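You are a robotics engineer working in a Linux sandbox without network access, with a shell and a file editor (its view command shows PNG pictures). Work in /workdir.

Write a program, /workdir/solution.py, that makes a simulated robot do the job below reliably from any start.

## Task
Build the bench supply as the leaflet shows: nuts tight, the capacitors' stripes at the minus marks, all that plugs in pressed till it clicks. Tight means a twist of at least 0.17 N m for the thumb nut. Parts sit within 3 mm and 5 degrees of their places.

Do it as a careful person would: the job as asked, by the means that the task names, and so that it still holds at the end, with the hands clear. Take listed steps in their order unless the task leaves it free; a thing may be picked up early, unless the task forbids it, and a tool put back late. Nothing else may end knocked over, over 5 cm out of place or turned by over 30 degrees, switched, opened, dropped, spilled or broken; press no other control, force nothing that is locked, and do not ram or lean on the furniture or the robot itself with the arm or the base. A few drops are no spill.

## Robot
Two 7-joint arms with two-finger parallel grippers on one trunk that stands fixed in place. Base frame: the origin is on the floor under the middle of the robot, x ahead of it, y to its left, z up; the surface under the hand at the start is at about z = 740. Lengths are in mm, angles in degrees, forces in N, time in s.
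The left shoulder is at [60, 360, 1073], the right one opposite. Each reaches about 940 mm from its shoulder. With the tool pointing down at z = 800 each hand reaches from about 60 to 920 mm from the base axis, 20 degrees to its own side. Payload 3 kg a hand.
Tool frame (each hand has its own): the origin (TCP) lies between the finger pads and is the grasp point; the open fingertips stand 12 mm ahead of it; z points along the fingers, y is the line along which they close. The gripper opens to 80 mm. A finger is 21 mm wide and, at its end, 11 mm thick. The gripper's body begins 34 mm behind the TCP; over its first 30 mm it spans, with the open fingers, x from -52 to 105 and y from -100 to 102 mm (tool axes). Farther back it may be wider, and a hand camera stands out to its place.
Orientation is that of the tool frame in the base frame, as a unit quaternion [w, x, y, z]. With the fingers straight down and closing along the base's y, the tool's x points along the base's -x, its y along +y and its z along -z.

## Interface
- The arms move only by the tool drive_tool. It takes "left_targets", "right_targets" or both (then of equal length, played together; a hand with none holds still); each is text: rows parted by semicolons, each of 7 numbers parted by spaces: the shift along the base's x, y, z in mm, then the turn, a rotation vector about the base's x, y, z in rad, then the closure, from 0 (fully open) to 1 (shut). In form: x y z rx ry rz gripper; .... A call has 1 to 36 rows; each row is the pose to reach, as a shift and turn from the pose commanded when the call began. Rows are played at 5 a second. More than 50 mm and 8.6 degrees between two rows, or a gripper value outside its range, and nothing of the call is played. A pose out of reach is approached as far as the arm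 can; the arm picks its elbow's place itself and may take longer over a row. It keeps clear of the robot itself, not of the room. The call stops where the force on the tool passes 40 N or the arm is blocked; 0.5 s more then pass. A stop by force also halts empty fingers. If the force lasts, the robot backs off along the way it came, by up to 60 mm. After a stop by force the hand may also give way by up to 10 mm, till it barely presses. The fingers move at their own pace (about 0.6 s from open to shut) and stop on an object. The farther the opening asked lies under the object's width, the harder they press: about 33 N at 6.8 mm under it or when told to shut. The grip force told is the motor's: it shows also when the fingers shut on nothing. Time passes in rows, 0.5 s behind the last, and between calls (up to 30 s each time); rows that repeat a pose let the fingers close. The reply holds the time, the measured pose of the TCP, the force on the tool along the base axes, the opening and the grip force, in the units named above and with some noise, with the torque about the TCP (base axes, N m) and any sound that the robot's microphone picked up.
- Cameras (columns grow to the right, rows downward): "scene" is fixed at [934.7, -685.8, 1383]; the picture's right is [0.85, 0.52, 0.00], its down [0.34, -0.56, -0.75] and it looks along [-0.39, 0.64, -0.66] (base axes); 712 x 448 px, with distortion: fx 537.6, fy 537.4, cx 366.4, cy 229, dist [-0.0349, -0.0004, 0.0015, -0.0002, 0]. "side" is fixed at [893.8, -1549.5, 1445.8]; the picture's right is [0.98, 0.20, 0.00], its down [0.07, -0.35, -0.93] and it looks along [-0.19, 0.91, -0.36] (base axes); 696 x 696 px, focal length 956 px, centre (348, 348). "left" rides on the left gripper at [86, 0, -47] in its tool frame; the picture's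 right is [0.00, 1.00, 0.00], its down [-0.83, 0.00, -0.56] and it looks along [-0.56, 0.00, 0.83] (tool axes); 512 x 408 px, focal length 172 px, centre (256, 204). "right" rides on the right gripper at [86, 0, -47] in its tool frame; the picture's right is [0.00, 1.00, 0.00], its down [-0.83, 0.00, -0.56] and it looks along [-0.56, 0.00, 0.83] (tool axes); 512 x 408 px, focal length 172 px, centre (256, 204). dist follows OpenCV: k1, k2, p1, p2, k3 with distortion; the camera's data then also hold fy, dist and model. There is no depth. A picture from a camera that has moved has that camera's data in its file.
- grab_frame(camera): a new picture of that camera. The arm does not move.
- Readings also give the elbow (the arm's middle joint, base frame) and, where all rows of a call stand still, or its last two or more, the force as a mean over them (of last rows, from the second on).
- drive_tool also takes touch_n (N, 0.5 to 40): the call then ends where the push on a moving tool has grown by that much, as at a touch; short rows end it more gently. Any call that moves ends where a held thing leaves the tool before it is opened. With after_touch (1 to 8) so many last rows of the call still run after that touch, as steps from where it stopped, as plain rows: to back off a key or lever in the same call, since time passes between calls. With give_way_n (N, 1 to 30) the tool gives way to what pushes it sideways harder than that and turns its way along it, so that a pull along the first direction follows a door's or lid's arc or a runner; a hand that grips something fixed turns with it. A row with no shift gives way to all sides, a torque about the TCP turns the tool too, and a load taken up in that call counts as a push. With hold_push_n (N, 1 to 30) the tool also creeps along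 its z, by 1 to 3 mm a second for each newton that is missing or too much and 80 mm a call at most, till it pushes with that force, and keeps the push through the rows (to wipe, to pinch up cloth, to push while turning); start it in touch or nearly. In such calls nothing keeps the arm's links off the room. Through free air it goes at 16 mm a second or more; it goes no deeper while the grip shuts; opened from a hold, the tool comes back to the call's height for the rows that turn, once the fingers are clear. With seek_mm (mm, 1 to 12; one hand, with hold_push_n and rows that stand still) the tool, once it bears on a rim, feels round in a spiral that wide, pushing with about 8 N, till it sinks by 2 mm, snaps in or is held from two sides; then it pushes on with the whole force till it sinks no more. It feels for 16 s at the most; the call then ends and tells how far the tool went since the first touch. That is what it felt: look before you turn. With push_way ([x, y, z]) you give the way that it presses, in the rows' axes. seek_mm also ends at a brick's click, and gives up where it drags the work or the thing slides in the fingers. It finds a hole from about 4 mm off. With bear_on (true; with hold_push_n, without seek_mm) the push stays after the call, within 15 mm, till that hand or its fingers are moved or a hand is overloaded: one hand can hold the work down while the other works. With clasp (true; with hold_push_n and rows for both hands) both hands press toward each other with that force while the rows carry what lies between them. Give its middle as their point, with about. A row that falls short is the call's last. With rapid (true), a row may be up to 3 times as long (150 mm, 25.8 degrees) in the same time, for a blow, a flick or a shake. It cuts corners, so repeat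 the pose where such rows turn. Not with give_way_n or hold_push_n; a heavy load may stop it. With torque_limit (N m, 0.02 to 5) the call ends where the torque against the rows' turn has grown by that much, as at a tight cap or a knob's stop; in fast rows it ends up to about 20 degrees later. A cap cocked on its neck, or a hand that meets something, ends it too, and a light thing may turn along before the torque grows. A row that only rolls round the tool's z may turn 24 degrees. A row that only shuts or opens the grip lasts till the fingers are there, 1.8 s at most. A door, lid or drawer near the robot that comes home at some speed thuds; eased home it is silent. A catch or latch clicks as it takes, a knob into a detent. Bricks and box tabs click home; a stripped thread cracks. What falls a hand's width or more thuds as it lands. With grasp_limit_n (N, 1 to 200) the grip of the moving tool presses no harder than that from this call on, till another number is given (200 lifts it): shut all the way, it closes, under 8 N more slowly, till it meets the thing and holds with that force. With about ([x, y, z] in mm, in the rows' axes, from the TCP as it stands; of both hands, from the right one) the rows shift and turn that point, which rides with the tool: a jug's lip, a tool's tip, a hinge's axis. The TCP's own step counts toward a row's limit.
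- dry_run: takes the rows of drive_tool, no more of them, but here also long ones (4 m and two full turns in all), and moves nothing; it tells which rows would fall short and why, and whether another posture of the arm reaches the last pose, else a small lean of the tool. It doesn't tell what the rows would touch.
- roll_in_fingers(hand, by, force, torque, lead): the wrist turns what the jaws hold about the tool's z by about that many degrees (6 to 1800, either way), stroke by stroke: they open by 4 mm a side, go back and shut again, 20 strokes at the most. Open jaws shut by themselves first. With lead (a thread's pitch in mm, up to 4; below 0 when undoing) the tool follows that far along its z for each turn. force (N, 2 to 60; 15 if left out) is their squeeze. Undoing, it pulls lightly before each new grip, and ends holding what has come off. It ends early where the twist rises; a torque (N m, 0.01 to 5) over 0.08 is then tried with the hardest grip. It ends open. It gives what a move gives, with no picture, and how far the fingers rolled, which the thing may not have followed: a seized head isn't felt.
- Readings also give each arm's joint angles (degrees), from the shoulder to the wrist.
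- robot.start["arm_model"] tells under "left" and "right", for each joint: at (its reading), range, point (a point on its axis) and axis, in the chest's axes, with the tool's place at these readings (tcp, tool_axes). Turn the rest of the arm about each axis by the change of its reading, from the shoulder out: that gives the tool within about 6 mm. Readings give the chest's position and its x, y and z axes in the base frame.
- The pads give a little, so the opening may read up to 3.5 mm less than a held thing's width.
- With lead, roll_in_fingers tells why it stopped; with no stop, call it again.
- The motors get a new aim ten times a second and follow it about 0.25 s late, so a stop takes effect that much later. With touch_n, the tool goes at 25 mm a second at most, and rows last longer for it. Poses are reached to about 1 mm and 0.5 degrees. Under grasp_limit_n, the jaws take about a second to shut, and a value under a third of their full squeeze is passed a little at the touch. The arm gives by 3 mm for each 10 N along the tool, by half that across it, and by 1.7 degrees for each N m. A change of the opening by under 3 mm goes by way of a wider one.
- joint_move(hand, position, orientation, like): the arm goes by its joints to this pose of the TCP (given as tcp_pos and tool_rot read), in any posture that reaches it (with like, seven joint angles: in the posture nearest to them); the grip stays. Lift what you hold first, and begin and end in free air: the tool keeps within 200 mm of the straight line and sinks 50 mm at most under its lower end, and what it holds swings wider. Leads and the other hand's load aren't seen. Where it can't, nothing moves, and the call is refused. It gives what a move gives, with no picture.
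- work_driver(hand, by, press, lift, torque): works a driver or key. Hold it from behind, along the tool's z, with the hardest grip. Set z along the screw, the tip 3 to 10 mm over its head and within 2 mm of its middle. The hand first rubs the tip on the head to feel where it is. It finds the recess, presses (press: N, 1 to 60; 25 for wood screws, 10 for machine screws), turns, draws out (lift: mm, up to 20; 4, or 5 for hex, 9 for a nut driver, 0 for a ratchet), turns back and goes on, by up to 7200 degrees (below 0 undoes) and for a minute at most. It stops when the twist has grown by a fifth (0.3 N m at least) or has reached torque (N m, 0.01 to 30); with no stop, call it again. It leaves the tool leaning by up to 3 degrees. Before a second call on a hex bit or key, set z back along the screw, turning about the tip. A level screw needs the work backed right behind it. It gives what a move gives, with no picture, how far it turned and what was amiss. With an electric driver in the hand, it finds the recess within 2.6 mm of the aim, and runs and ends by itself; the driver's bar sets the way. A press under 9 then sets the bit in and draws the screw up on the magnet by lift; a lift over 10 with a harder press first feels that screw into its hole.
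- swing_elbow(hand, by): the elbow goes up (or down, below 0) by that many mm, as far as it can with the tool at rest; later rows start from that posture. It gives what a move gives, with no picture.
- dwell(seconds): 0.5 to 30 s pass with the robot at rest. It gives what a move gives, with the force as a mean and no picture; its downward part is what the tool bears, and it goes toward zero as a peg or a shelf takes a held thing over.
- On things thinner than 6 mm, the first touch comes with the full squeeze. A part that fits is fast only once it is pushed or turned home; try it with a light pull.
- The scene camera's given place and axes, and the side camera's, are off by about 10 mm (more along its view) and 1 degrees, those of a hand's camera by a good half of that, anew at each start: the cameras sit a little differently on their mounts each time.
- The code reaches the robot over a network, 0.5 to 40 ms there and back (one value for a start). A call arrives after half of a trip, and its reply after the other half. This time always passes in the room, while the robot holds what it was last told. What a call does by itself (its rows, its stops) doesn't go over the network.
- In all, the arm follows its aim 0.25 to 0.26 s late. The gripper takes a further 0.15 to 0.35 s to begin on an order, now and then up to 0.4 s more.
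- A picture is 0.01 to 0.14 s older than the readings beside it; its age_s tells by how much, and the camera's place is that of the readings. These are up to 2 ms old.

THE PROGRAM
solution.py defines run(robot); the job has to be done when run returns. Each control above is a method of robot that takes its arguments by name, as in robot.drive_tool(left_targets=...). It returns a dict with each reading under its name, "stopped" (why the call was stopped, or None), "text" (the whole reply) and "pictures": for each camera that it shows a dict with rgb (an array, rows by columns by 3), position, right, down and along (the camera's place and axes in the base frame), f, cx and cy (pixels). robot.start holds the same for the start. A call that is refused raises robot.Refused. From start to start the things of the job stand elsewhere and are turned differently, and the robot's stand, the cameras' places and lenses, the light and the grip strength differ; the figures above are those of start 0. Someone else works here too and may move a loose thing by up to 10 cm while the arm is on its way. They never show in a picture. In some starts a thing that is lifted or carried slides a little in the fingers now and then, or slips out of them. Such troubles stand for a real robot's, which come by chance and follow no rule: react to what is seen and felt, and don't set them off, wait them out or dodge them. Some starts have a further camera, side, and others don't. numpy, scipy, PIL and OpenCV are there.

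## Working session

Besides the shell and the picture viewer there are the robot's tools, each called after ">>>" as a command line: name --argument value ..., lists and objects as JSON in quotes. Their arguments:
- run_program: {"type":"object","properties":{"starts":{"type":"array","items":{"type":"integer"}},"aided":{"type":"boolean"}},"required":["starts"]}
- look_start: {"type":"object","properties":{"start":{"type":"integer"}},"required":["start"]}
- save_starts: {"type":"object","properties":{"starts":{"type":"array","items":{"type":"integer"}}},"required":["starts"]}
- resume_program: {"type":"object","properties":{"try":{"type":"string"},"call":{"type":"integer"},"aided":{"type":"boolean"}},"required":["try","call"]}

Start 0 reads:
time: 0.0
left_tcp_pos: [639.1, 245.9, 1023.5]
left_tool_rot: [0.0, 0.0, 1.0, 0.0]
left_wrist_force: [0.5, -0.1, 0.2]
left_moment: [0.02, -0.04, -0.02]
left_opening: 80.2
left_grasp_force: 0.1
left_joint angles: [7.5, 9.8, 3.8, 113.2, -0.8, 57.0, 11.7]
left_elbow: [192.0, 337.0, 1372.6]
right_tcp_pos: [621.1, -221.4, 1091.8]
right_tool_rot: [0.0, 0.0, 1.0, 0.0]
right_wrist_force: [0.5, -1.3, 0.2]
right_moment: [0.01, -0.01, 0.0]
right_opening: 79.7
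right_grasp_force: 0.1
right_joint angles: [9.0, 4.3, 5.0, 110.0, -0.4, 65.7, 14.2]
right_elbow: [161.4, -338.3, 1382.4]
chest position: [-0.1, -0.1, 1072.9]
chest axes: [[1.0, 0.0, 0.0], [0.0, 1.0, 0.0], [0.0, 0.0, 1.0]]
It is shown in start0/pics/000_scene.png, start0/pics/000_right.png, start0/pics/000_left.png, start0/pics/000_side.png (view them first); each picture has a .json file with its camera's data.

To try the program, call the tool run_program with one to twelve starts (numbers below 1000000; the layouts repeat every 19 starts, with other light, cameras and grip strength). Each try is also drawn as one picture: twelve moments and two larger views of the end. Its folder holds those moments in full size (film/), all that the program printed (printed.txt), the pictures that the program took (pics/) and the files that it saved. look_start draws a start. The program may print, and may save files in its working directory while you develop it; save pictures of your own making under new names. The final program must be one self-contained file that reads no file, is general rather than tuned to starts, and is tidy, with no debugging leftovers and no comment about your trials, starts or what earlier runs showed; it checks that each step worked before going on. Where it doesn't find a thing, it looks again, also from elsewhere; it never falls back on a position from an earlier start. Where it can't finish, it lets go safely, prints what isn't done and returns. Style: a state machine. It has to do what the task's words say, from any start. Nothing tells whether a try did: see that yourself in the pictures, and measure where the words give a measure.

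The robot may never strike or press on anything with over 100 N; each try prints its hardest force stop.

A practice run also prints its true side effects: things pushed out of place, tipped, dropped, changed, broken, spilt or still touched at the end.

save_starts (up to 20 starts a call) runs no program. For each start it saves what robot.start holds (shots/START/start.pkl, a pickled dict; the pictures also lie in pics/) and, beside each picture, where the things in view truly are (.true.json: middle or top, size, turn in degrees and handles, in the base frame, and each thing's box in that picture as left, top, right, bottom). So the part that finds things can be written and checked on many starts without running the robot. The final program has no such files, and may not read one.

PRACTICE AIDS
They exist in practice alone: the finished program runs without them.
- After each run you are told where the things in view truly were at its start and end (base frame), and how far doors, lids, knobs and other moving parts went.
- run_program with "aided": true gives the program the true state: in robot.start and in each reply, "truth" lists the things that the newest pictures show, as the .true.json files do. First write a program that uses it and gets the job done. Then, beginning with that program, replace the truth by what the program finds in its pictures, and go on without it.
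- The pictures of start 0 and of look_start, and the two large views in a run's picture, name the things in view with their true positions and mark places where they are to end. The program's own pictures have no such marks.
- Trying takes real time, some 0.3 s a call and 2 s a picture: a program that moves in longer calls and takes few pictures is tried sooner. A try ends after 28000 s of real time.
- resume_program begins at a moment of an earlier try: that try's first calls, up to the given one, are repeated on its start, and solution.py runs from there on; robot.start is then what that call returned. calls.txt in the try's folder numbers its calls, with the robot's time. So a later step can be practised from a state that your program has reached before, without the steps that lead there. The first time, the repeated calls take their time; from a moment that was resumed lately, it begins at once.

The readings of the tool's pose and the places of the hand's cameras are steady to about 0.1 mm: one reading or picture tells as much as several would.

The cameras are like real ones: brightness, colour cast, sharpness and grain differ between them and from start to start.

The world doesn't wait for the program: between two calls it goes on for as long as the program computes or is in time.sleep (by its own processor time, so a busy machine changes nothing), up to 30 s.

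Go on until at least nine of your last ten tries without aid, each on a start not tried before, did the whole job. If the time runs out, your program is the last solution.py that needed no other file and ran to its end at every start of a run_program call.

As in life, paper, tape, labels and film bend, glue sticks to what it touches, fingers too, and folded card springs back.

```bash
cd /workdir; ls -laR . | head -50; cat start0/pics/*.json; nproc; free -g; python3 -c "import cv2,scipy,numpy;print(cv2.__version__,scipy.__version__,numpy.__version__)"
```

```text
.:
total 16
drwxr-xr-x  4 agent agent 4096 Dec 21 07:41 .
drwxr-xr-x 22 root  root  4096 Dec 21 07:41 ..
drwxr-xr-x  2 agent agent 4096 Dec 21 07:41 pics
drwxr-xr-x  3 agent agent 4096 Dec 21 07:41 start0

./pics:
total 8
drwxr-xr-x 2 agent agent 4096 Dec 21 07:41 .
drwxr-xr-x 4 agent agent 4096 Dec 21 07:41 ..

./start0:
total 12
drwxr-xr-x 3 agent agent 4096 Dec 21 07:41 .
drwxr-xr-x 4 agent agent 4096 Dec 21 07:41 ..
drwxr-xr-x 2 agent agent 4096 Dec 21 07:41 pics

./start0/pics:
total 1816
drwxr-xr-x 2 agent agent   4096 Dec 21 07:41 .
drwxr-xr-x 3 agent agent   4096 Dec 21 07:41 ..
-rw-r--r-- 1 agent agent    193 Jan  1  1970 000_left.json
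-rw-r--r-- 1 agent agent 325965 Jan  1  1970 000_left.png
-rw-r--r-- 1 agent agent    193 Jan  1  1970 000_right.json
-rw-r--r-- 1 agent agent 351324 Jan  1  1970 000_right.png
-rw-r--r-- 1 agent agent    276 Jan  1  1970 000_scene.json
-rw-r--r-- 1 agent agent 458690 Jan  1  1970 000_scene.png
-rw-r--r-- 1 agent agent    195 Jan  1  1970 000_side.json
-rw-r--r-- 1 agent agent 693541 Jan  1  1970 000_side.png
{"position": [553.7, 245.7, 1069.8], "right": [-0.0007, 1.0, 0.0012], "down": [0.8262, 0.0001, 0.5633], "along": [0.5633, 0.0014, -0.8262], "f": 172.1, "cx": 256.0, "cy": 204.0, "age_s": 0.076}{"position": [535.2, -220.9, 1139.2], "right": [-0.0008, 1.0, 0.001], "down": [0.8261, 0.0001, 0.5636], "along": [0.5636, 0.0013, -0.8261], "f": 172.1, "cx": 256.0, "cy": 204.0, "age_s": 0.078}{"position": [934.7, -685.8, 1383.0], "right": [0.8549, 0.5188, 0.0], "down": [0.3413, -0.5624, -0.7531], "along": [-0.3907, 0.6438, -0.6579], "f": 537.6, "cx": 366.4, "cy": 229.0, "fy": 537.4, "dist": [-0.0349, -0.0004, 0.0015, -0.0002, 0], "model": "radial", "age_s": 0.085}{"position": [893.8, -1549.5, 1445.8], "right": [0.979, 0.2038, 0.0], "down": [0.0731, -0.3509, -0.9336], "along": [-0.1903, 0.914, -0.3584], "f": 956.1, "cx": 348.0, "cy": 348.0, "age_s": 0.074}2
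               total        used        free      shared  buff/cache   available
Mem:               3           0           3           0           0           3
Swap:              0           0           0
4.12.0 1.16.1 2.3.5
```

View /workdir/start0/pics/000_scene.png

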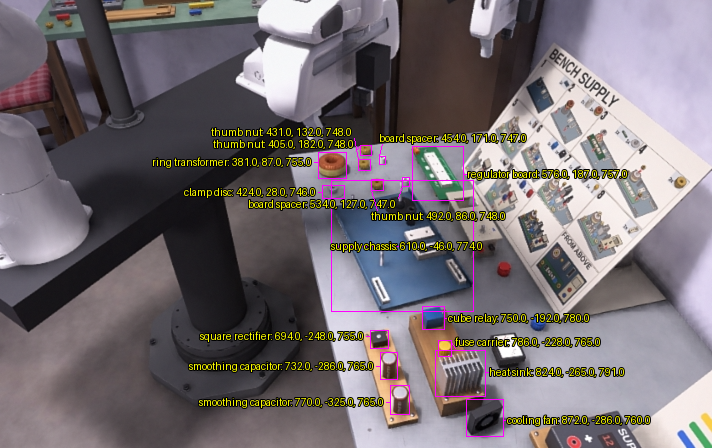

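View /workdir/start0/pics/000_right.png

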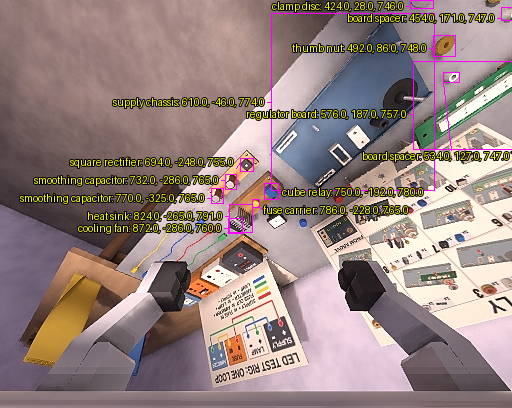

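View /workdir/start0/pics/000_left.png

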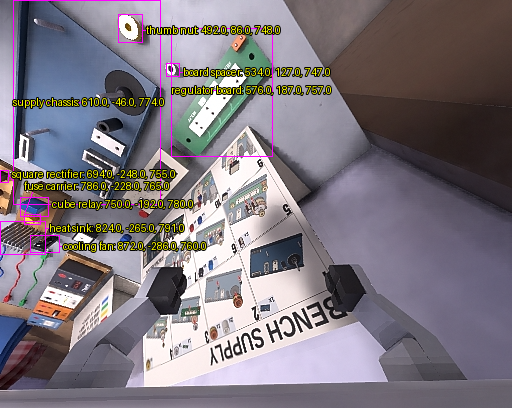

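View /workdir/start0/pics/000_side.png

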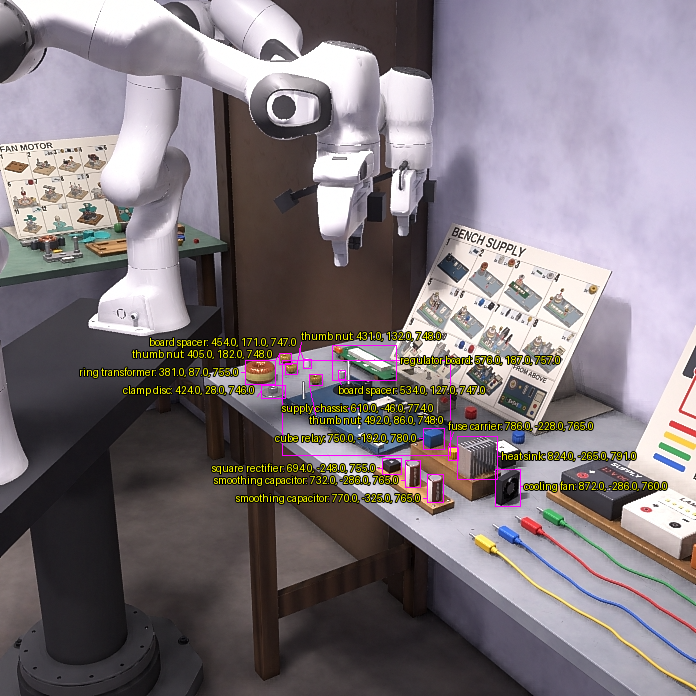

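>>> save_starts --starts '[0,1,2,3,4,5,6,7,8,9,10,11,12,13,14,15,16,17,18]'

```text
shots/0: start.pkl, pics/000_scene.true.json, pics/000_right.true.json, pics/000_left.true.json, pics/000_side.true.json
shots/1: start.pkl, pics/000_scene.true.json, pics/000_right.true.json, pics/000_left.true.json, pics/000_side.true.json
shots/2: start.pkl, pics/000_scene.true.json, pics/000_right.true.json, pics/000_left.true.json, pics/000_side.true.json
shots/3: start.pkl, pics/000_scene.true.json, pics/000_right.true.json, pics/000_left.true.json, pics/000_side.true.json
shots/4: start.pkl, pics/000_scene.true.json, pics/000_right.true.json, pics/000_left.true.json, pics/000_side.true.json
shots/5: start.pkl, pics/000_scene.true.json, pics/000_right.true.json, pics/000_left.true.json, pics/000_side.true.json
shots/6: start.pkl, pics/000_scene.true.json, pics/000_right.true.json, pics/000_left.true.json, pics/000_side.true.json
shots/7: start.pkl, pics/000_scene.true.json, pics/000_right.true.json, pics/000_left.true.json, pics/000_side.true.json
shots/8: start.pkl, pics/000_scene.true.json, pics/000_right.true.json, pics/000_left.true.json, pics/000_side.true.json
shots/9: start.pkl, pics/000_scene.true.json, pics/000_right.true.json, pics/000_left.true.json, pics/000_side.true.json
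shots/10: start.pkl, pics/000_scene.true.json, pics/000_right.true.json, pics/000_left.true.json, pics/000_side.true.json
shots/11: start.pkl, pics/000_scene.true.json, pics/000_right.true.json, pics/000_left.true.json, pics/000_side.true.json
shots/12: start.pkl, pics/000_scene.true.json, pics/000_right.true.json, pics/000_left.true.json, pics/000_side.true.json
shots/13: start.pkl, pics/000_scene.true.json, pics/000_right.true.json, pics/000_left.true.json, pics/000_side.true.json
shots/14: start.pkl, pics/000_scene.true.json, pics/000_right.true.json, pics/000_left.true.json, pics/000_side.true.json
shots/15: start.pkl, pics/000_scene.true.json, pics/000_right.true.json, pics/000_left.true.json, pics/000_side.true.json
shots/16: start.pkl, pics/000_scene.true.json, pics/000_right.true.json, pics/000_left.true.json, pics/000_side.true.json
shots/17: start.pkl, pics/000_scene.true.json, pics/000_right.true.json, pics/000_left.true.json, pics/000_side.true.json
shots/18: start.pkl, pics/000_scene.true.json, pics/000_right.true.json, pics/000_left.true.json, pics/000_side.true.json
```

>>> look_start --start 1

```text
time: 0.0
left_tcp_pos: [487.9, 241.5, 991.5]
left_tool_rot: [0.0, 0.0, 1.0, 0.0]
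left_wrist_force: [0.0, -0.6, 0.5]
left_moment: [0.0, -0.01, -0.02]
left_opening: 80.0
left_grasp_force: 0.0
left_joint angles: [9.3, -11.5, 6.2, 144.2, 1.7, 47.2, 14.2]
left_elbow: [76.9, 345.6, 1401.1]
right_tcp_pos: [494.6, -202.2, 1045.0]
right_tool_rot: [0.0, 0.0, 1.0, 0.0]
right_wrist_force: [0.5, 0.2, -0.3]
right_moment: [0.0, 0.01, -0.01]
right_opening: 79.8
right_grasp_force: 0.0
right_joint angles: [12.8, -12.9, 6.9, 137.0, 1.9, 55.9, 18.5]
right_elbow: [68.4, -347.4, 1400.8]
chest position: [-0.0, 0.0, 1073.1]
chest axes: [[1.0, 0.0, 0.0], [0.0, 1.0, 0.0], [0.0, 0.0, 1.0]]
pictures: runs/002_start1/pics/000_scene.png, runs/002_start1/pics/000_right.png, runs/002_start1/pics/000_left.png, runs/002_start1/pics/000_side.png
```

```bash
cd /workdir; cat shots/0/pics/000_scene.true.json; echo; python3 -c "
import pickle
d=pickle.load(open('shots/0/start.pkl','rb'))
for k,v in d.items():
    if k=='pictures':
        for c,p in v.items(): print(c,{a:(b.shape if a=='rgb' else b) for a,b in p.items()})
    else: print(k,repr(v))
"; ls shots/0/pics
```

```text
{"time_s": 0.0, "things": [{"name": "supply chassis", "centre": [610.0, -46.0, 774.0], "size": [270.0, 160.0, 69.0], "yaw": -40.0, "tilt": 0, "foot_top_z": [740.0, 809.0], "box": [331, 180, 473, 311]}, {"name": "ring transformer", "centre": [381.0, 87.0, 755.0], "size": [58.0, 58.0, 30.0], "yaw": -45.0, "tilt": 0, "foot_top_z": [740.0, 770.0], "box": [318, 152, 346, 178]}, {"name": "clamp disc", "centre": [424.0, 28.0, 746.0], "size": [44.0, 44.0, 12.0], "yaw": -45.0, "tilt": 0, "foot_top_z": [740.0, 752.0], "box": [322, 185, 344, 198]}, {"name": "board spacer", "centre": [454.0, 171.0, 747.0], "size": [14.0, 14.0, 14.0], "yaw": -76.0, "tilt": 0, "foot_top_z": [740.0, 754.0], "box": [379, 156, 385, 164]}, {"name":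 "board spacer", "centre": [534.0, 127.0, 747.0], "size": [14.0, 14.0, 14.0], "yaw": -34.0, "tilt": 0, "foot_top_z": [740.0, 754.0], "box": [402, 177, 409, 186]}, {"name": "regulator board", "centre": [576.0, 187.0, 757.0], "size": [186.0, 56.0, 11.0], "yaw": -45.0, "tilt": 0, "foot_top_z": [752.0, 763.0], "box": [412, 146, 463, 200]}, {"name": "cooling fan", "centre": [872.0, -286.0, 760.0], "size": [12.0, 41.0, 41.0], "yaw": -34.0, "tilt": 0, "foot_top_z": [740.0, 781.0], "box": [466, 399, 503, 436]}, {"name": "thumb nut", "centre": [405.0, 182.0, 748.0], "size": [24.0, 24.0, 16.0], "yaw": -55.0, "tilt": 0, "foot_top_z": [740.0, 756.0], "box": [360, 145, 371, 155]}, {"name": "thumb nut", "centre": [431.0, 132.0, 748.0], "size": [24.0, 24.0, 16.0], "yaw": -25.0, "tilt": 0, "foot_top_z": [740.0, 756.0], "box": [358, 159, 370, 170]}, {"name": "thumb nut", "centre": [492.0, 86.0, 748.0], "size": [24.0, 24.0, 16.0], "yaw": -31.0, "tilt": 0, "foot_top_z": [740.0, 756.0], "box": [371, 179, 383, 190]}, {"name": "smoothing capacitor", "centre": [732.0, -286.0, 765.0], "size": [22.0, 22.0, 42.0], "yaw": -45.0, "tilt": 0, "foot_top_z": [744.0, 786.0], "box": [380, 352, 397, 379]}, {"name": "smoothing capacitor", "centre": [770.0, -325.0, 765.0], "size": [22.0, 22.0, 42.0], "yaw": -45.0, "tilt": 0, "foot_top_z": [744.0, 786.0], "box": [390, 385, 409, 414]}, {"name": "square rectifier", "centre": [694.0, -248.0, 755.0], "size": [20.0, 22.0, 20.0], "yaw": -45.0, "tilt": 0, "foot_top_z": [744.0, 765.0], "box": [370, 330, 388, 348]}, {"name": "cube relay", "centre": [750.0, -192.0, 780.0], "size": [20.0, 26.0, 28.0], "yaw": -45.0, "tilt": 0, "foot_top_z": [765.0, 794.0], "box": [422, 306, 444, 329]}, {"name": "fuse carrier", "centre": [786.0, -228.0, 765.0], "size": [17.0, 17.0, 40.0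], "yaw": -45.0, "tilt": 0, "foot_top_z": [745.0, 785.0], "box": [438, 340, 451, 356]}, {"name": "heat sink", "centre": [824.0, -265.0, 791.0], "size": [30.0, 50.0, 52.0], "yaw": -45.0, "tilt": 0, "foot_top_z": [765.0, 817.0], "box": [435, 350, 485, 396]}]}
stopped None
text 'time: 0.0\nleft_tcp_pos: [639.1, 245.9, 1023.5]\nleft_tool_rot: [0.0, 0.0, 1.0, 0.0]\nleft_wrist_force: [0.5, -0.1, 0.2]\nleft_moment: [0.02, -0.04, -0.02]\nleft_opening: 80.2\nleft_grasp_force: 0.1\nleft_joint angles: [7.5, 9.8, 3.8, 113.2, -0.8, 57.0, 11.7]\nleft_elbow: [192.0, 337.0, 1372.6]\nright_tcp_pos: [621.1, -221.4, 1091.8]\nright_tool_rot: [0.0, 0.0, 1.0, 0.0]\nright_wrist_force: [0.5, -1.3, 0.2]\nright_moment: [0.01, -0.01, 0.0]\nright_opening: 79.7\nright_grasp_force: 0.1\nright_joint angles: [9.0, 4.3, 5.0, 110.0, -0.4, 65.7, 14.2]\nright_elbow: [161.4, -338.3, 1382.4]\nchest position: [-0.1, -0.1, 1072.9]\nchest axes: [[1.0, 0.0, 0.0], [0.0, 1.0, 0.0], [0.0, 0.0, 1.0]]'
time 0.0
left_tcp_pos [639.1, 245.9, 1023.5]
left_tool_rot [0.0, 0.0, 1.0, 0.0]
left_wrist_force [0.5, -0.1, 0.2]
left_moment [0.02, -0.04, -0.02]
left_opening 80.2
left_grasp_force 0.1
left_joint angles [7.5, 9.8, 3.8, 113.2, -0.8, 57.0, 11.7]
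left_elbow [192.0, 337.0, 1372.6]
right_tcp_pos [621.1, -221.4, 1091.8]
right_tool_rot [0.0, 0.0, 1.0, 0.0]
right_wrist_force [0.5, -1.3, 0.2]
right_moment [0.01, -0.01, 0.0]
right_opening 79.7
right_grasp_force 0.1
right_joint angles [9.0, 4.3, 5.0, 110.0, -0.4, 65.7, 14.2]
right_elbow [161.4, -338.3, 1382.4]
chest position [-0.1, -0.1, 1072.9]
chest axes [[1.0, 0.0, 0.0], [0.0, 1.0, 0.0], [0.0, 0.0, 1.0]]
scene {'position': array([ 934.7, -685.8, 1383. ]), 'right': array([0.8549, 0.5188, 0.    ]), 'down': array([ 0.3413, -0.5624, -0.7531]), 'along': array([-0.3907,  0.6438, -0.6579]), 'f': 537.6, 'cx': 366.4, 'cy': 229.0, 'fy': 537.4, 'dist': array([-0.0349, -0.0004,  0.0015, -0.0002,  0.    ]), 'model': 'radial', 'age_s': 0.085, 'rgb': (448, 712, 3)}
right {'position': array([ 535.2, -220.9, 1139.2]), 'right': array([-8.e-04,  1.e+00,  1.e-03]), 'down': array([8.261e-01, 1.000e-04, 5.636e-01]), 'along': array([ 0.5636,  0.0013, -0.8261]), 'f': 172.1, 'cx': 256.0, 'cy': 204.0, 'age_s': 0.078, 'rgb': (408, 512, 3)}
left {'position': array([ 553.7,  245.7, 1069.8]), 'right': array([-7.0e-04,  1.0e+00,  1.2e-03]), 'down': array([8.262e-01, 1.000e-04, 5.633e-01]), 'along': array([ 0.5633,  0.0014, -0.8262]), 'f': 172.1, 'cx': 256.0, 'cy': 204.0, 'age_s': 0.076, 'rgb': (408, 512, 3)}
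side {'position': array([  893.8, -1549.5,  1445.8]), 'right': array([0.979 , 0.2038, 0.    ]), 'down': array([ 0.0731, -0.3509, -0.9336]), 'along': array([-0.1903,  0.914 , -0.3584]), 'f': 956.1, 'cx': 348.0, 'cy': 348.0, 'age_s': 0.074, 'rgb': (696, 696, 3)}
arm_model {'left': {'at': [7.49, 9.84, 3.83, 113.18, -0.78, 57.0, 11.68], 'range': [[-164.0, 164.0], [-99.0, 99.0], [-164.0, 164.0], [6.0, 174.0], [-164.0, 164.0], [-33.0, 179.0], [-209.0, 119.0]], 'point': [[60.0, 360.0, 0.0], [60.0, 360.0, 0.0], [113.5, 353.0, 311.4], [193.2, 336.9, 297.3], [552.9, 263.7, 157.4], [552.9, 263.7, 157.4], [639.0, 245.9, 50.4]], 'axis': [[0.0, 0.0, -1.0], [0.1303, 0.9915, 0.0], [-0.1694, 0.0223, -0.9853], [0.1952, 0.9807, -0.0114], [-0.8214, 0.1698, 0.5446], [0.2024, 0.9793, 0.0], [0.0, 0.0, 1.0]], 'slides': [False, False, False, False, False, False, False], 'tcp': [639.0, 245.9, -49.6], 'tool_axes': [[-1.0, -0.0001, 0.0], [-0.0001, 1.0, 0.0], [0.0, 0.0, -1.0]]}, 'right': {'at': [8.98, 4.31, 5.03, 110.03, -0.42, 65.67, 14.17], 'range': [[-164.0, 164.0], [-99.0, 99.0], [-164.0, 164.0], [6.0, 174.0], [-164.0, 164.0], [-33.0, 179.0], [-209.0, 119.0]], 'point': [[60.0, -360.0, 0.0], [60.0, -360.0, 0.0], [83.4, -356.3, 315.1], [163.3, -336.4, 308.9], [535.6, -242.9, 225.9], [535.6, -242.9, 225.9], [620.9, -221.4, 118.9]], 'axis': [[0.0, 0.0, 1.0], [-0.1562, 0.9877, 0.0], [0.0742, 0.0117, 0.9972], [-0.2419, 0.9703, 0.0066], [0.8835, 0.2231, -0.4119], [-0.2448, 0.9696, 0.0], [0.0001, 0.0, -1.0]], 'slides': [False, False, False, False, False, False, False], 'tcp': [621.0, -221.4, 18.9], 'tool_axes': [[-1.0, 0.0, -0.0001], [0.0, 1.0, 0.0], [0.0001, 0.0, -1.0]]}}
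000_left.json
000_left.png
000_left.true.json
000_right.json
000_right.png
000_right.true.json
000_scene.json
000_scene.png
000_scene.true.json
000_side.json
000_side.png
000_side.true.json
```

View /workdir/runs/002_start1/pics/000_scene.png

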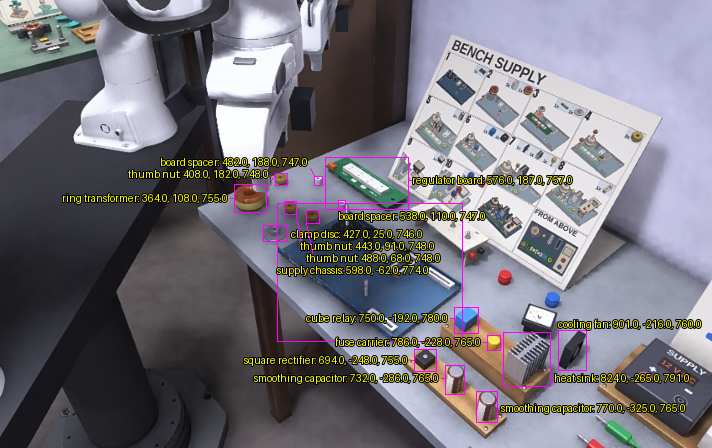

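```bash
cd /workdir; mkdir -p dev; cat > dev/tab.py <<'E'
import json,pickle,numpy as np,cv2,glob
for s in range(19):
    th={}
    allth=[]
    for c in ['scene','side','left','right']:
        try: t=json.load(open(f'shots/{s}/pics/000_{c}.true.json'))['things']
        except: continue
        for x in t:
            k=(x['name'],tuple(x['centre']))
            if k not in th: th[k]=x
    d=pickle.load(open(f'shots/{s}/start.pkl','rb'))
    print('START',s,list(d['pictures']),d['left_tcp_pos'],d['right_tcp_pos'],d['pictures']['scene']['position'],d['pictures']['scene']['rgb'].shape,d['pictures']['left']['f'],d['pictures']['left']['rgb'].shape)
    print('   '+'; '.join(f"{k[0].split()[-1]} {k[1][0]:.0f},{k[1][1]:.0f},{k[1][2]:.0f} y{x['yaw']:.0f}" for k,x in sorted(th.items())))
ims=[]
for s in range(19):
    d=pickle.load(open(f'shots/{s}/start.pkl','rb'))
    im=cv2.resize(d['pictures']['scene']['rgb'][...,::-1],(640,400))
    cv2.putText(im,str(s),(5,25),0,1,(0,255,255),2)
    ims.append(im)
ims.append(ims[0]*0)
cv2.imwrite('dev/m1.png',np.vstack([np.hstack(ims[i*3:i*3+3]) for i in range(3)]))
cv2.imwrite('dev/m2.png',np.vstack([np.hstack(ims[9+i*3:9+i*3+3]) for i in range(3)]))
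E
python3 dev/tab.py
```

```text
START 0 ['scene', 'right', 'left', 'side'] [639.1, 245.9, 1023.5] [621.1, -221.4, 1091.8] [ 934.7 -685.8 1383. ] (448, 712, 3) 172.1 (408, 512, 3)
   spacer 454,171,747 y-76; spacer 534,127,747 y-34; disc 424,28,746 y-45; fan 872,-286,760 y-34; relay 750,-192,780 y-45; carrier 786,-228,765 y-45; sink 824,-265,791 y-45; board 576,187,757 y-45; transformer 381,87,755 y-45; capacitor 732,-286,765 y-45; capacitor 770,-325,765 y-45; rectifier 694,-248,755 y-45; chassis 610,-46,774 y-40; nut 405,182,748 y-55; nut 431,132,748 y-25; nut 492,86,748 y-31
START 1 ['scene', 'right', 'left', 'side'] [487.9, 241.5, 991.5] [494.6, -202.2, 1045.0] [ 644.9 -784.4 1399.3] (448, 712, 3) 172.1 (408, 512, 3)
   spacer 482,188,747 y-8; spacer 538,110,747 y-71; disc 427,25,746 y-43; fan 901,-216,760 y-39; relay 750,-192,780 y-45; carrier 786,-228,765 y-45; sink 824,-265,791 y-45; board 576,187,757 y-45; transformer 364,108,755 y-37; capacitor 732,-286,765 y-45; capacitor 770,-325,765 y-45; rectifier 694,-248,755 y-45; chassis 598,-62,774 y-41; nut 408,182,748 y-34; nut 443,91,748 y-37; nut 488,68,748 y-52
START 2 ['scene', 'right', 'left', 'side'] [507.9, 213.2, 1053.0] [562.9, -244.9, 1080.8] [-101.3   90.  1353.8] (448, 712, 3) 172.1 (408, 512, 3)
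   spacer 424,117,747 y-49; spacer 452,90,747 y-33; disc 421,15,746 y-34; fan 885,-283,760 y-53; relay 750,-192,780 y-45; carrier 786,-228,765 y-45; sink 824,-265,791 y-45; board 576,187,757 y-45; transformer 366,71,755 y-51; capacitor 732,-286,765 y-45; capacitor 770,-325,765 y-45; rectifier 694,-248,755 y-45; chassis 589,-92,774 y-43; nut 410,156,748 y-58; nut 461,138,748 y-58; nut 563,102,748 y-51
START 3 ['scene', 'right', 'left', 'side'] [554.7, 173.3, 1000.4] [585.2, -301.8, 997.6] [1169.1 -218.2 1471.6] (448, 712, 3) 172.1 (408, 512, 3)
   spacer 463,215,747 y-27; spacer 524,148,747 y-60; disc 391,23,746 y-54; fan 806,-100,760 y-44; relay 750,-192,780 y-45; carrier 786,-228,765 y-45; sink 824,-265,791 y-45; board 576,187,757 y-45; transformer 364,109,755 y-41; capacitor 732,-286,765 y-45; capacitor 770,-325,765 y-45; rectifier 694,-248,755 y-45; chassis 579,-76,774 y-41; nut 408,184,748 y-41; nut 451,67,748 y-43; nut 457,122,748 y-65
START 4 ['scene', 'right', 'left', 'side'] [644.6, 189.9, 1055.5] [521.7, -193.9, 1047.3] [ -15.8   66.7 1469.5] (448, 712, 3) 172.1 (408, 512, 3)
   spacer 471,193,747 y-27; spacer 518,141,747 y-20; disc 415,2,746 y-34; fan 816,-121,760 y-41; relay 750,-192,780 y-45; carrier 786,-228,765 y-45; sink 824,-265,791 y-45; board 576,187,757 y-45; transformer 369,85,755 y-48; capacitor 732,-286,765 y-45; capacitor 770,-325,765 y-45; rectifier 694,-248,755 y-45; chassis 606,-76,774 y-55; nut 442,125,748 y-71; nut 458,48,748 y-37; nut 491,86,748 y-45
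START 5 ['scene', 'right', 'left', 'side'] [584.5, 249.7, 1062.2] [598.4, -334.4, 1031.8] [ -51.1  118.1 1422.3] (448, 712, 3) 172.1 (408, 512, 3)
   spacer 484,204,747 y-6; spacer 497,131,747 y-34; disc 414,22,746 y-41; fan 897,-212,760 y-23; relay 750,-192,780 y-45; carrier 786,-228,765 y-45; sink 824,-265,791 y-45; board 576,187,757 y-45; transformer 357,89,755 y-49; capacitor 732,-286,765 y-45; capacitor 770,-325,765 y-45; rectifier 694,-248,755 y-45; chassis 612,-66,774 y-56; nut 417,149,748 y-45; nut 458,92,748 y-32; nut 528,107,748 y-59
START 6 ['scene', 'right', 'left', 'side'] [525.3, 186.5, 1051.9] [534.5, -187.3, 1086.4] [-114.8  131.3 1321.9] (448, 712, 3) 172.1 (408, 512, 3)
   spacer 467,151,747 y-71; spacer 526,108,747 y-77; disc 427,46,746 y-45; fan 866,-321,760 y-53; relay 750,-192,780 y-45; carrier 786,-228,765 y-45; sink 824,-265,791 y-45; board 576,187,757 y-45; transformer 361,83,755 y-49; capacitor 732,-286,765 y-45; capacitor 770,-325,765 y-45; rectifier 694,-248,755 y-45; chassis 610,-56,774 y-46; nut 420,119,748 y-58; nut 442,217,748 y-51; nut 480,85,748 y-21
START 7 ['scene', 'right', 'left', 'side'] [567.2, 238.8, 1042.1] [605.7, -215.0, 1011.7] [1062.6 -188.3 1584.3] (448, 712, 3) 172.1 (408, 512, 3)
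   spacer 457,230,747 y-37; spacer 474,164,747 y-15; disc 436,49,746 y-39; fan 909,-125,760 y-30; relay 750,-192,780 y-45; carrier 786,-228,765 y-45; sink 824,-265,791 y-45; board 576,187,757 y-45; transformer 352,93,755 y-53; capacitor 732,-286,765 y-45; capacitor 770,-325,765 y-45; rectifier 694,-248,755 y-45; chassis 580,-76,774 y-48; nut 411,142,748 y-45; nut 480,103,748 y-62; nut 555,119,748 y-35
START 8 ['scene', 'right', 'left', 'side'] [618.5, 245.7, 1059.0] [534.3, -809.0, 995.6] [-271.6  103.6 1429.4] (448, 712, 3) 172.1 (408, 512, 3)
   spacer 465,178,747 y-22; spacer 531,125,747 y-72; disc 410,26,746 y-49; fan 931,-197,760 y-27; relay 750,-192,780 y-45; carrier 786,-228,765 y-45; sink 824,-265,791 y-45; board 576,187,757 y-45; transformer 368,101,755 y-47; capacitor 732,-286,765 y-45; capacitor 770,-325,765 y-45; rectifier 694,-248,755 y-45; chassis 591,-61,774 y-50; nut 390,169,748 y-36; nut 426,141,748 y-47; nut 462,97,748 y-53
START 9 ['scene', 'right', 'left', 'side'] [607.0, 176.0, 1074.0] [511.9, -215.9, 1038.2] [ 881.7 -712.  1422.8] (448, 712, 3) 172.1 (408, 512, 3)
   spacer 489,156,747 y-16; spacer 554,138,747 y-41; disc 429,32,746 y-52; fan 890,-266,760 y-20; relay 750,-192,780 y-45; carrier 786,-228,765 y-45; sink 824,-265,791 y-45; board 576,187,757 y-45; transformer 357,88,755 y-40; capacitor 732,-286,765 y-45; capacitor 770,-325,765 y-45; rectifier 694,-248,755 y-45; chassis 581,-73,774 y-50; nut 406,152,748 y-49; nut 442,99,748 y-56; nut 504,96,748 y-41
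START 10 ['scene', 'right', 'left', 'side'] [514.9, 167.6, 1010.3] [571.7, -237.3, 1039.6] [ 846.3 -718.3 1390.9] (448, 712, 3) 172.1 (408, 512, 3)
   spacer 463,178,747 y-23; spacer 511,175,747 y-72; disc 445,49,746 y-46; fan 825,-111,760 y-37; relay 750,-192,780 y-45; carrier 786,-228,765 y-45; sink 824,-265,791 y-45; board 576,187,757 y-45; transformer 376,89,755 y-27; capacitor 732,-286,765 y-45; capacitor 770,-325,765 y-45; rectifier 694,-248,755 y-45; chassis 604,-76,774 y-37; nut 407,1,748 y-32; nut 441,143,748 y-48; nut 496,100,748 y-21
START 11 ['scene', 'right', 'left', 'side'] [585.1, 200.6, 1093.4] [485.4, -203.2, 1048.1] [ -60.7  182.1 1402.4] (448, 712, 3) 172.1 (408, 512, 3)
   spacer 460,227,747 y-21; spacer 494,148,747 y-22; disc 424,12,746 y-54; fan 920,-167,760 y-44; relay 750,-192,780 y-45; carrier 786,-228,765 y-45; sink 824,-265,791 y-45; board 576,187,757 y-45; transformer 389,93,755 y-39; capacitor 732,-286,765 y-45; capacitor 770,-325,765 y-45; rectifier 694,-248,755 y-45; chassis 600,-72,774 y-51; nut 422,152,748 y-40; nut 460,117,748 y-31; nut 541,115,748 y-49
START 12 ['scene', 'right', 'left', 'side'] [485.9, 251.2, 1092.2] [540.4, -274.6, 1036.8] [  18.6   75.  1546.1] (448, 712, 3) 172.1 (408, 512, 3)
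   spacer 464,223,747 y-55; spacer 528,122,747 y-75; disc 405,32,746 y-39; fan 927,-207,760 y-66; relay 750,-192,780 y-45; carrier 786,-228,765 y-45; sink 824,-265,791 y-45; board 576,187,757 y-45; transformer 366,99,755 y-58; capacitor 732,-286,765 y-45; capacitor 770,-325,765 y-45; rectifier 694,-248,755 y-45; chassis 600,-52,774 y-48; nut 414,185,748 y-48; nut 453,139,748 y-61; nut 480,95,748 y-44
START 13 ['scene', 'right', 'left', 'side'] [580.2, 239.8, 1089.9] [562.4, -183.2, 1036.5] [  57.6  199.3 1503.4] (448, 712, 3) 172.1 (408, 512, 3)
   spacer 511,152,747 y-35; spacer 526,119,747 y-21; disc 418,24,746 y-45; fan 921,-146,760 y-58; relay 750,-192,780 y-45; carrier 786,-228,765 y-45; sink 824,-265,791 y-45; board 576,187,757 y-45; transformer 385,94,755 y-45; capacitor 732,-286,765 y-45; capacitor 770,-325,765 y-45; rectifier 694,-248,755 y-45; chassis 600,-53,774 y-50; nut 434,161,748 y-46; nut 469,121,748 y-51; nut 484,76,748 y-50
START 14 ['scene', 'right', 'left', 'side'] [531.4, 175.7, 989.3] [471.4, -241.7, 1015.5] [ 812.4 -643.  1543.2] (448, 712, 3) 172.1 (408, 512, 3)
   spacer 468,216,747 y-39; spacer 504,72,747 y-59; disc 412,15,746 y-82; fan 860,-317,760 y-58; relay 750,-192,780 y-45; carrier 786,-228,765 y-45; sink 824,-265,791 y-45; board 576,187,757 y-45; transformer 370,83,755 y-53; capacitor 732,-286,765 y-45; capacitor 770,-325,765 y-45; rectifier 694,-248,755 y-45; chassis 602,-76,774 y-47; nut 403,148,748 y-28; nut 477,120,748 y-43; nut 534,109,748 y-23
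START 15 ['scene', 'right', 'left', 'side'] [497.3, 158.2, 991.5] [528.2, -815.2, 996.9] [  666.4 -1020.8  1555.6] (448, 712, 3) 172.1 (408, 512, 3)
   spacer 407,62,747 y-25; spacer 517,145,747 y-21; disc 439,24,746 y-52; fan 882,-304,760 y-59; relay 750,-192,780 y-45; carrier 786,-228,765 y-45; sink 824,-265,791 y-45; board 576,187,757 y-45; transformer 355,105,755 y-56; capacitor 732,-286,765 y-45; capacitor 770,-325,765 y-45; rectifier 694,-248,755 y-45; chassis 607,-68,774 y-51; nut 433,161,748 y-66; nut 457,103,748 y-47; nut 502,75,748 y-61
START 16 ['scene', 'right', 'left', 'side'] [628.2, 183.8, 1008.4] [528.5, -815.0, 1001.7] [ 691.6 -961.  1615.8] (448, 712, 3) 172.1 (408, 512, 3)
   spacer 443,70,747 y-47; spacer 502,167,747 y-31; disc 422,17,746 y-40; fan 888,-169,760 y-13; relay 750,-192,780 y-45; carrier 786,-228,765 y-45; sink 824,-265,791 y-45; board 576,187,757 y-45; transformer 357,98,755 y-31; capacitor 732,-286,765 y-45; capacitor 770,-325,765 y-45; rectifier 694,-248,755 y-45; chassis 595,-74,774 y-44; nut 408,149,748 y-26; nut 493,65,748 y-33; nut 541,116,748 y-28
START 17 ['scene', 'right', 'left', 'side'] [615.6, 249.9, 1045.0] [615.4, -234.3, 1053.4] [ -19.5  143.5 1474.4] (448, 712, 3) 172.1 (408, 512, 3)
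   spacer 437,195,747 y-36; spacer 463,172,747 y-50; disc 413,32,746 y-53; fan 940,-211,760 y-48; relay 750,-192,780 y-45; carrier 786,-228,765 y-45; sink 824,-265,791 y-45; board 576,187,757 y-45; transformer 350,97,755 y-41; capacitor 732,-286,765 y-45; capacitor 770,-325,765 y-45; rectifier 694,-248,755 y-45; chassis 586,-77,774 y-46; nut 408,164,748 y-13; nut 443,136,748 y-41; nut 484,79,748 y-48
START 18 ['scene', 'right', 'left', 'side'] [651.8, 250.9, 1033.6] [606.3, -267.3, 1074.0] [ -37.5  -56.7 1473.2] (448, 712, 3) 172.1 (408, 512, 3)
   spacer 450,155,747 y-61; spacer 473,188,747 y-58; disc 422,35,746 y-40; fan 918,-134,760 y-38; relay 750,-192,780 y-45; carrier 786,-228,765 y-45; sink 824,-265,791 y-45; board 576,187,757 y-45; transformer 353,69,755 y-49; capacitor 732,-286,765 y-45; capacitor 770,-325,765 y-45; rectifier 694,-248,755 y-45; chassis 601,-49,774 y-47; nut 391,162,748 y-39; nut 409,103,748 y-35; nut 492,95,748 y-24
```

View /workdir/dev/m1.png

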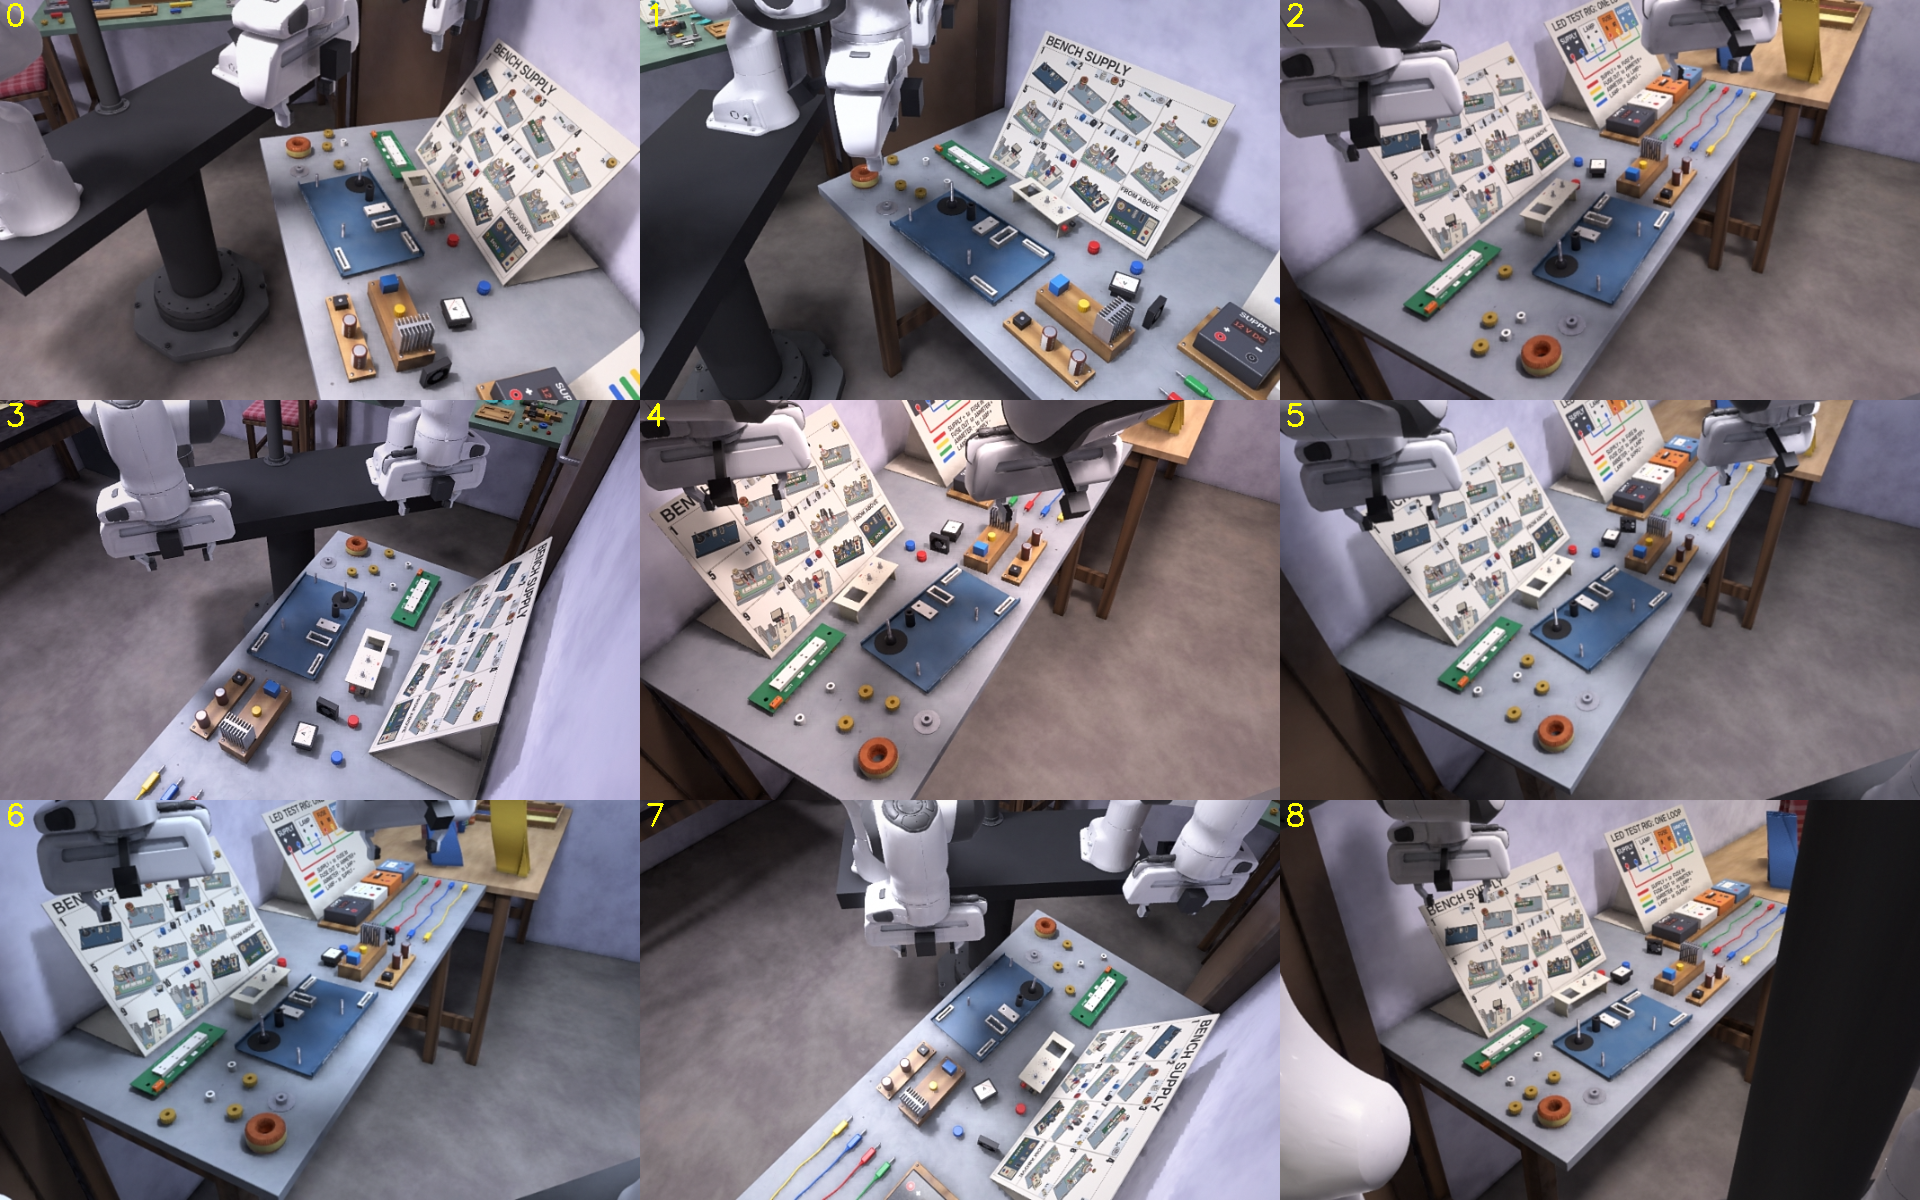

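```bash
cd /workdir; cat > dev/tri.py <<'E'
import pickle,numpy as np,cv2
def ray(p,u,v):
    if 'dist' in p:
        K=np.array([[p['f'],0,p['cx']],[0,p['fy'],p['cy']],[0,0,1]])
        x,y=cv2.undistortPoints(np.array([[[u,v]]],float),K,np.array(p['dist']))[0,0]
    else: x,y=(u-p['cx'])/p['f'],(v-p['cy'])/p['f']
    d=p['right']*x+p['down']*y+p['along']; return p['position'],d/np.linalg.norm(d)
def tri(rs):
    A=0;b=0
    for o,d in rs:
        M=np.eye(3)-np.outer(d,d);A=A+M;b=b+M@o
    return np.linalg.solve(A,b)
L=lambda s:pickle.load(open(f'shots/{s}/start.pkl','rb'))['pictures']
if __name__=='__main__':
    a=L(0)['side'];b=L(1)['scene'];c=L(5)['scene']
    k=712/640
    print(tri([ray(a,454,224),ray(b,451,35)]))
    print(tri([ray(a,613,271),ray(b,664,116),ray(c,(1508-1280)*k,28*k)]))
    print(tri([ray(a,535,435),ray(b,574,295),ray(c,(1580-1280)*k,122*k)]))
    print(tri([ray(b,390,178),ray(c,(1480-1280)*k,245*k)]))
    im=cv2.resize(b['rgb'][20:310,380:680,::-1],None,fx=4,fy=4,interpolation=cv2.INTER_CUBIC)
    cv2.imwrite('dev/a.png',im)
E
python3 dev/tri.py
```

```text
[719.04629301 332.23273684 991.18344046]
[1022.89502413   40.5491039   995.34948531]
[ 919.71916737 -105.3623458   762.21277586]
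[614.08412287 187.24340406 750.87832429]
```

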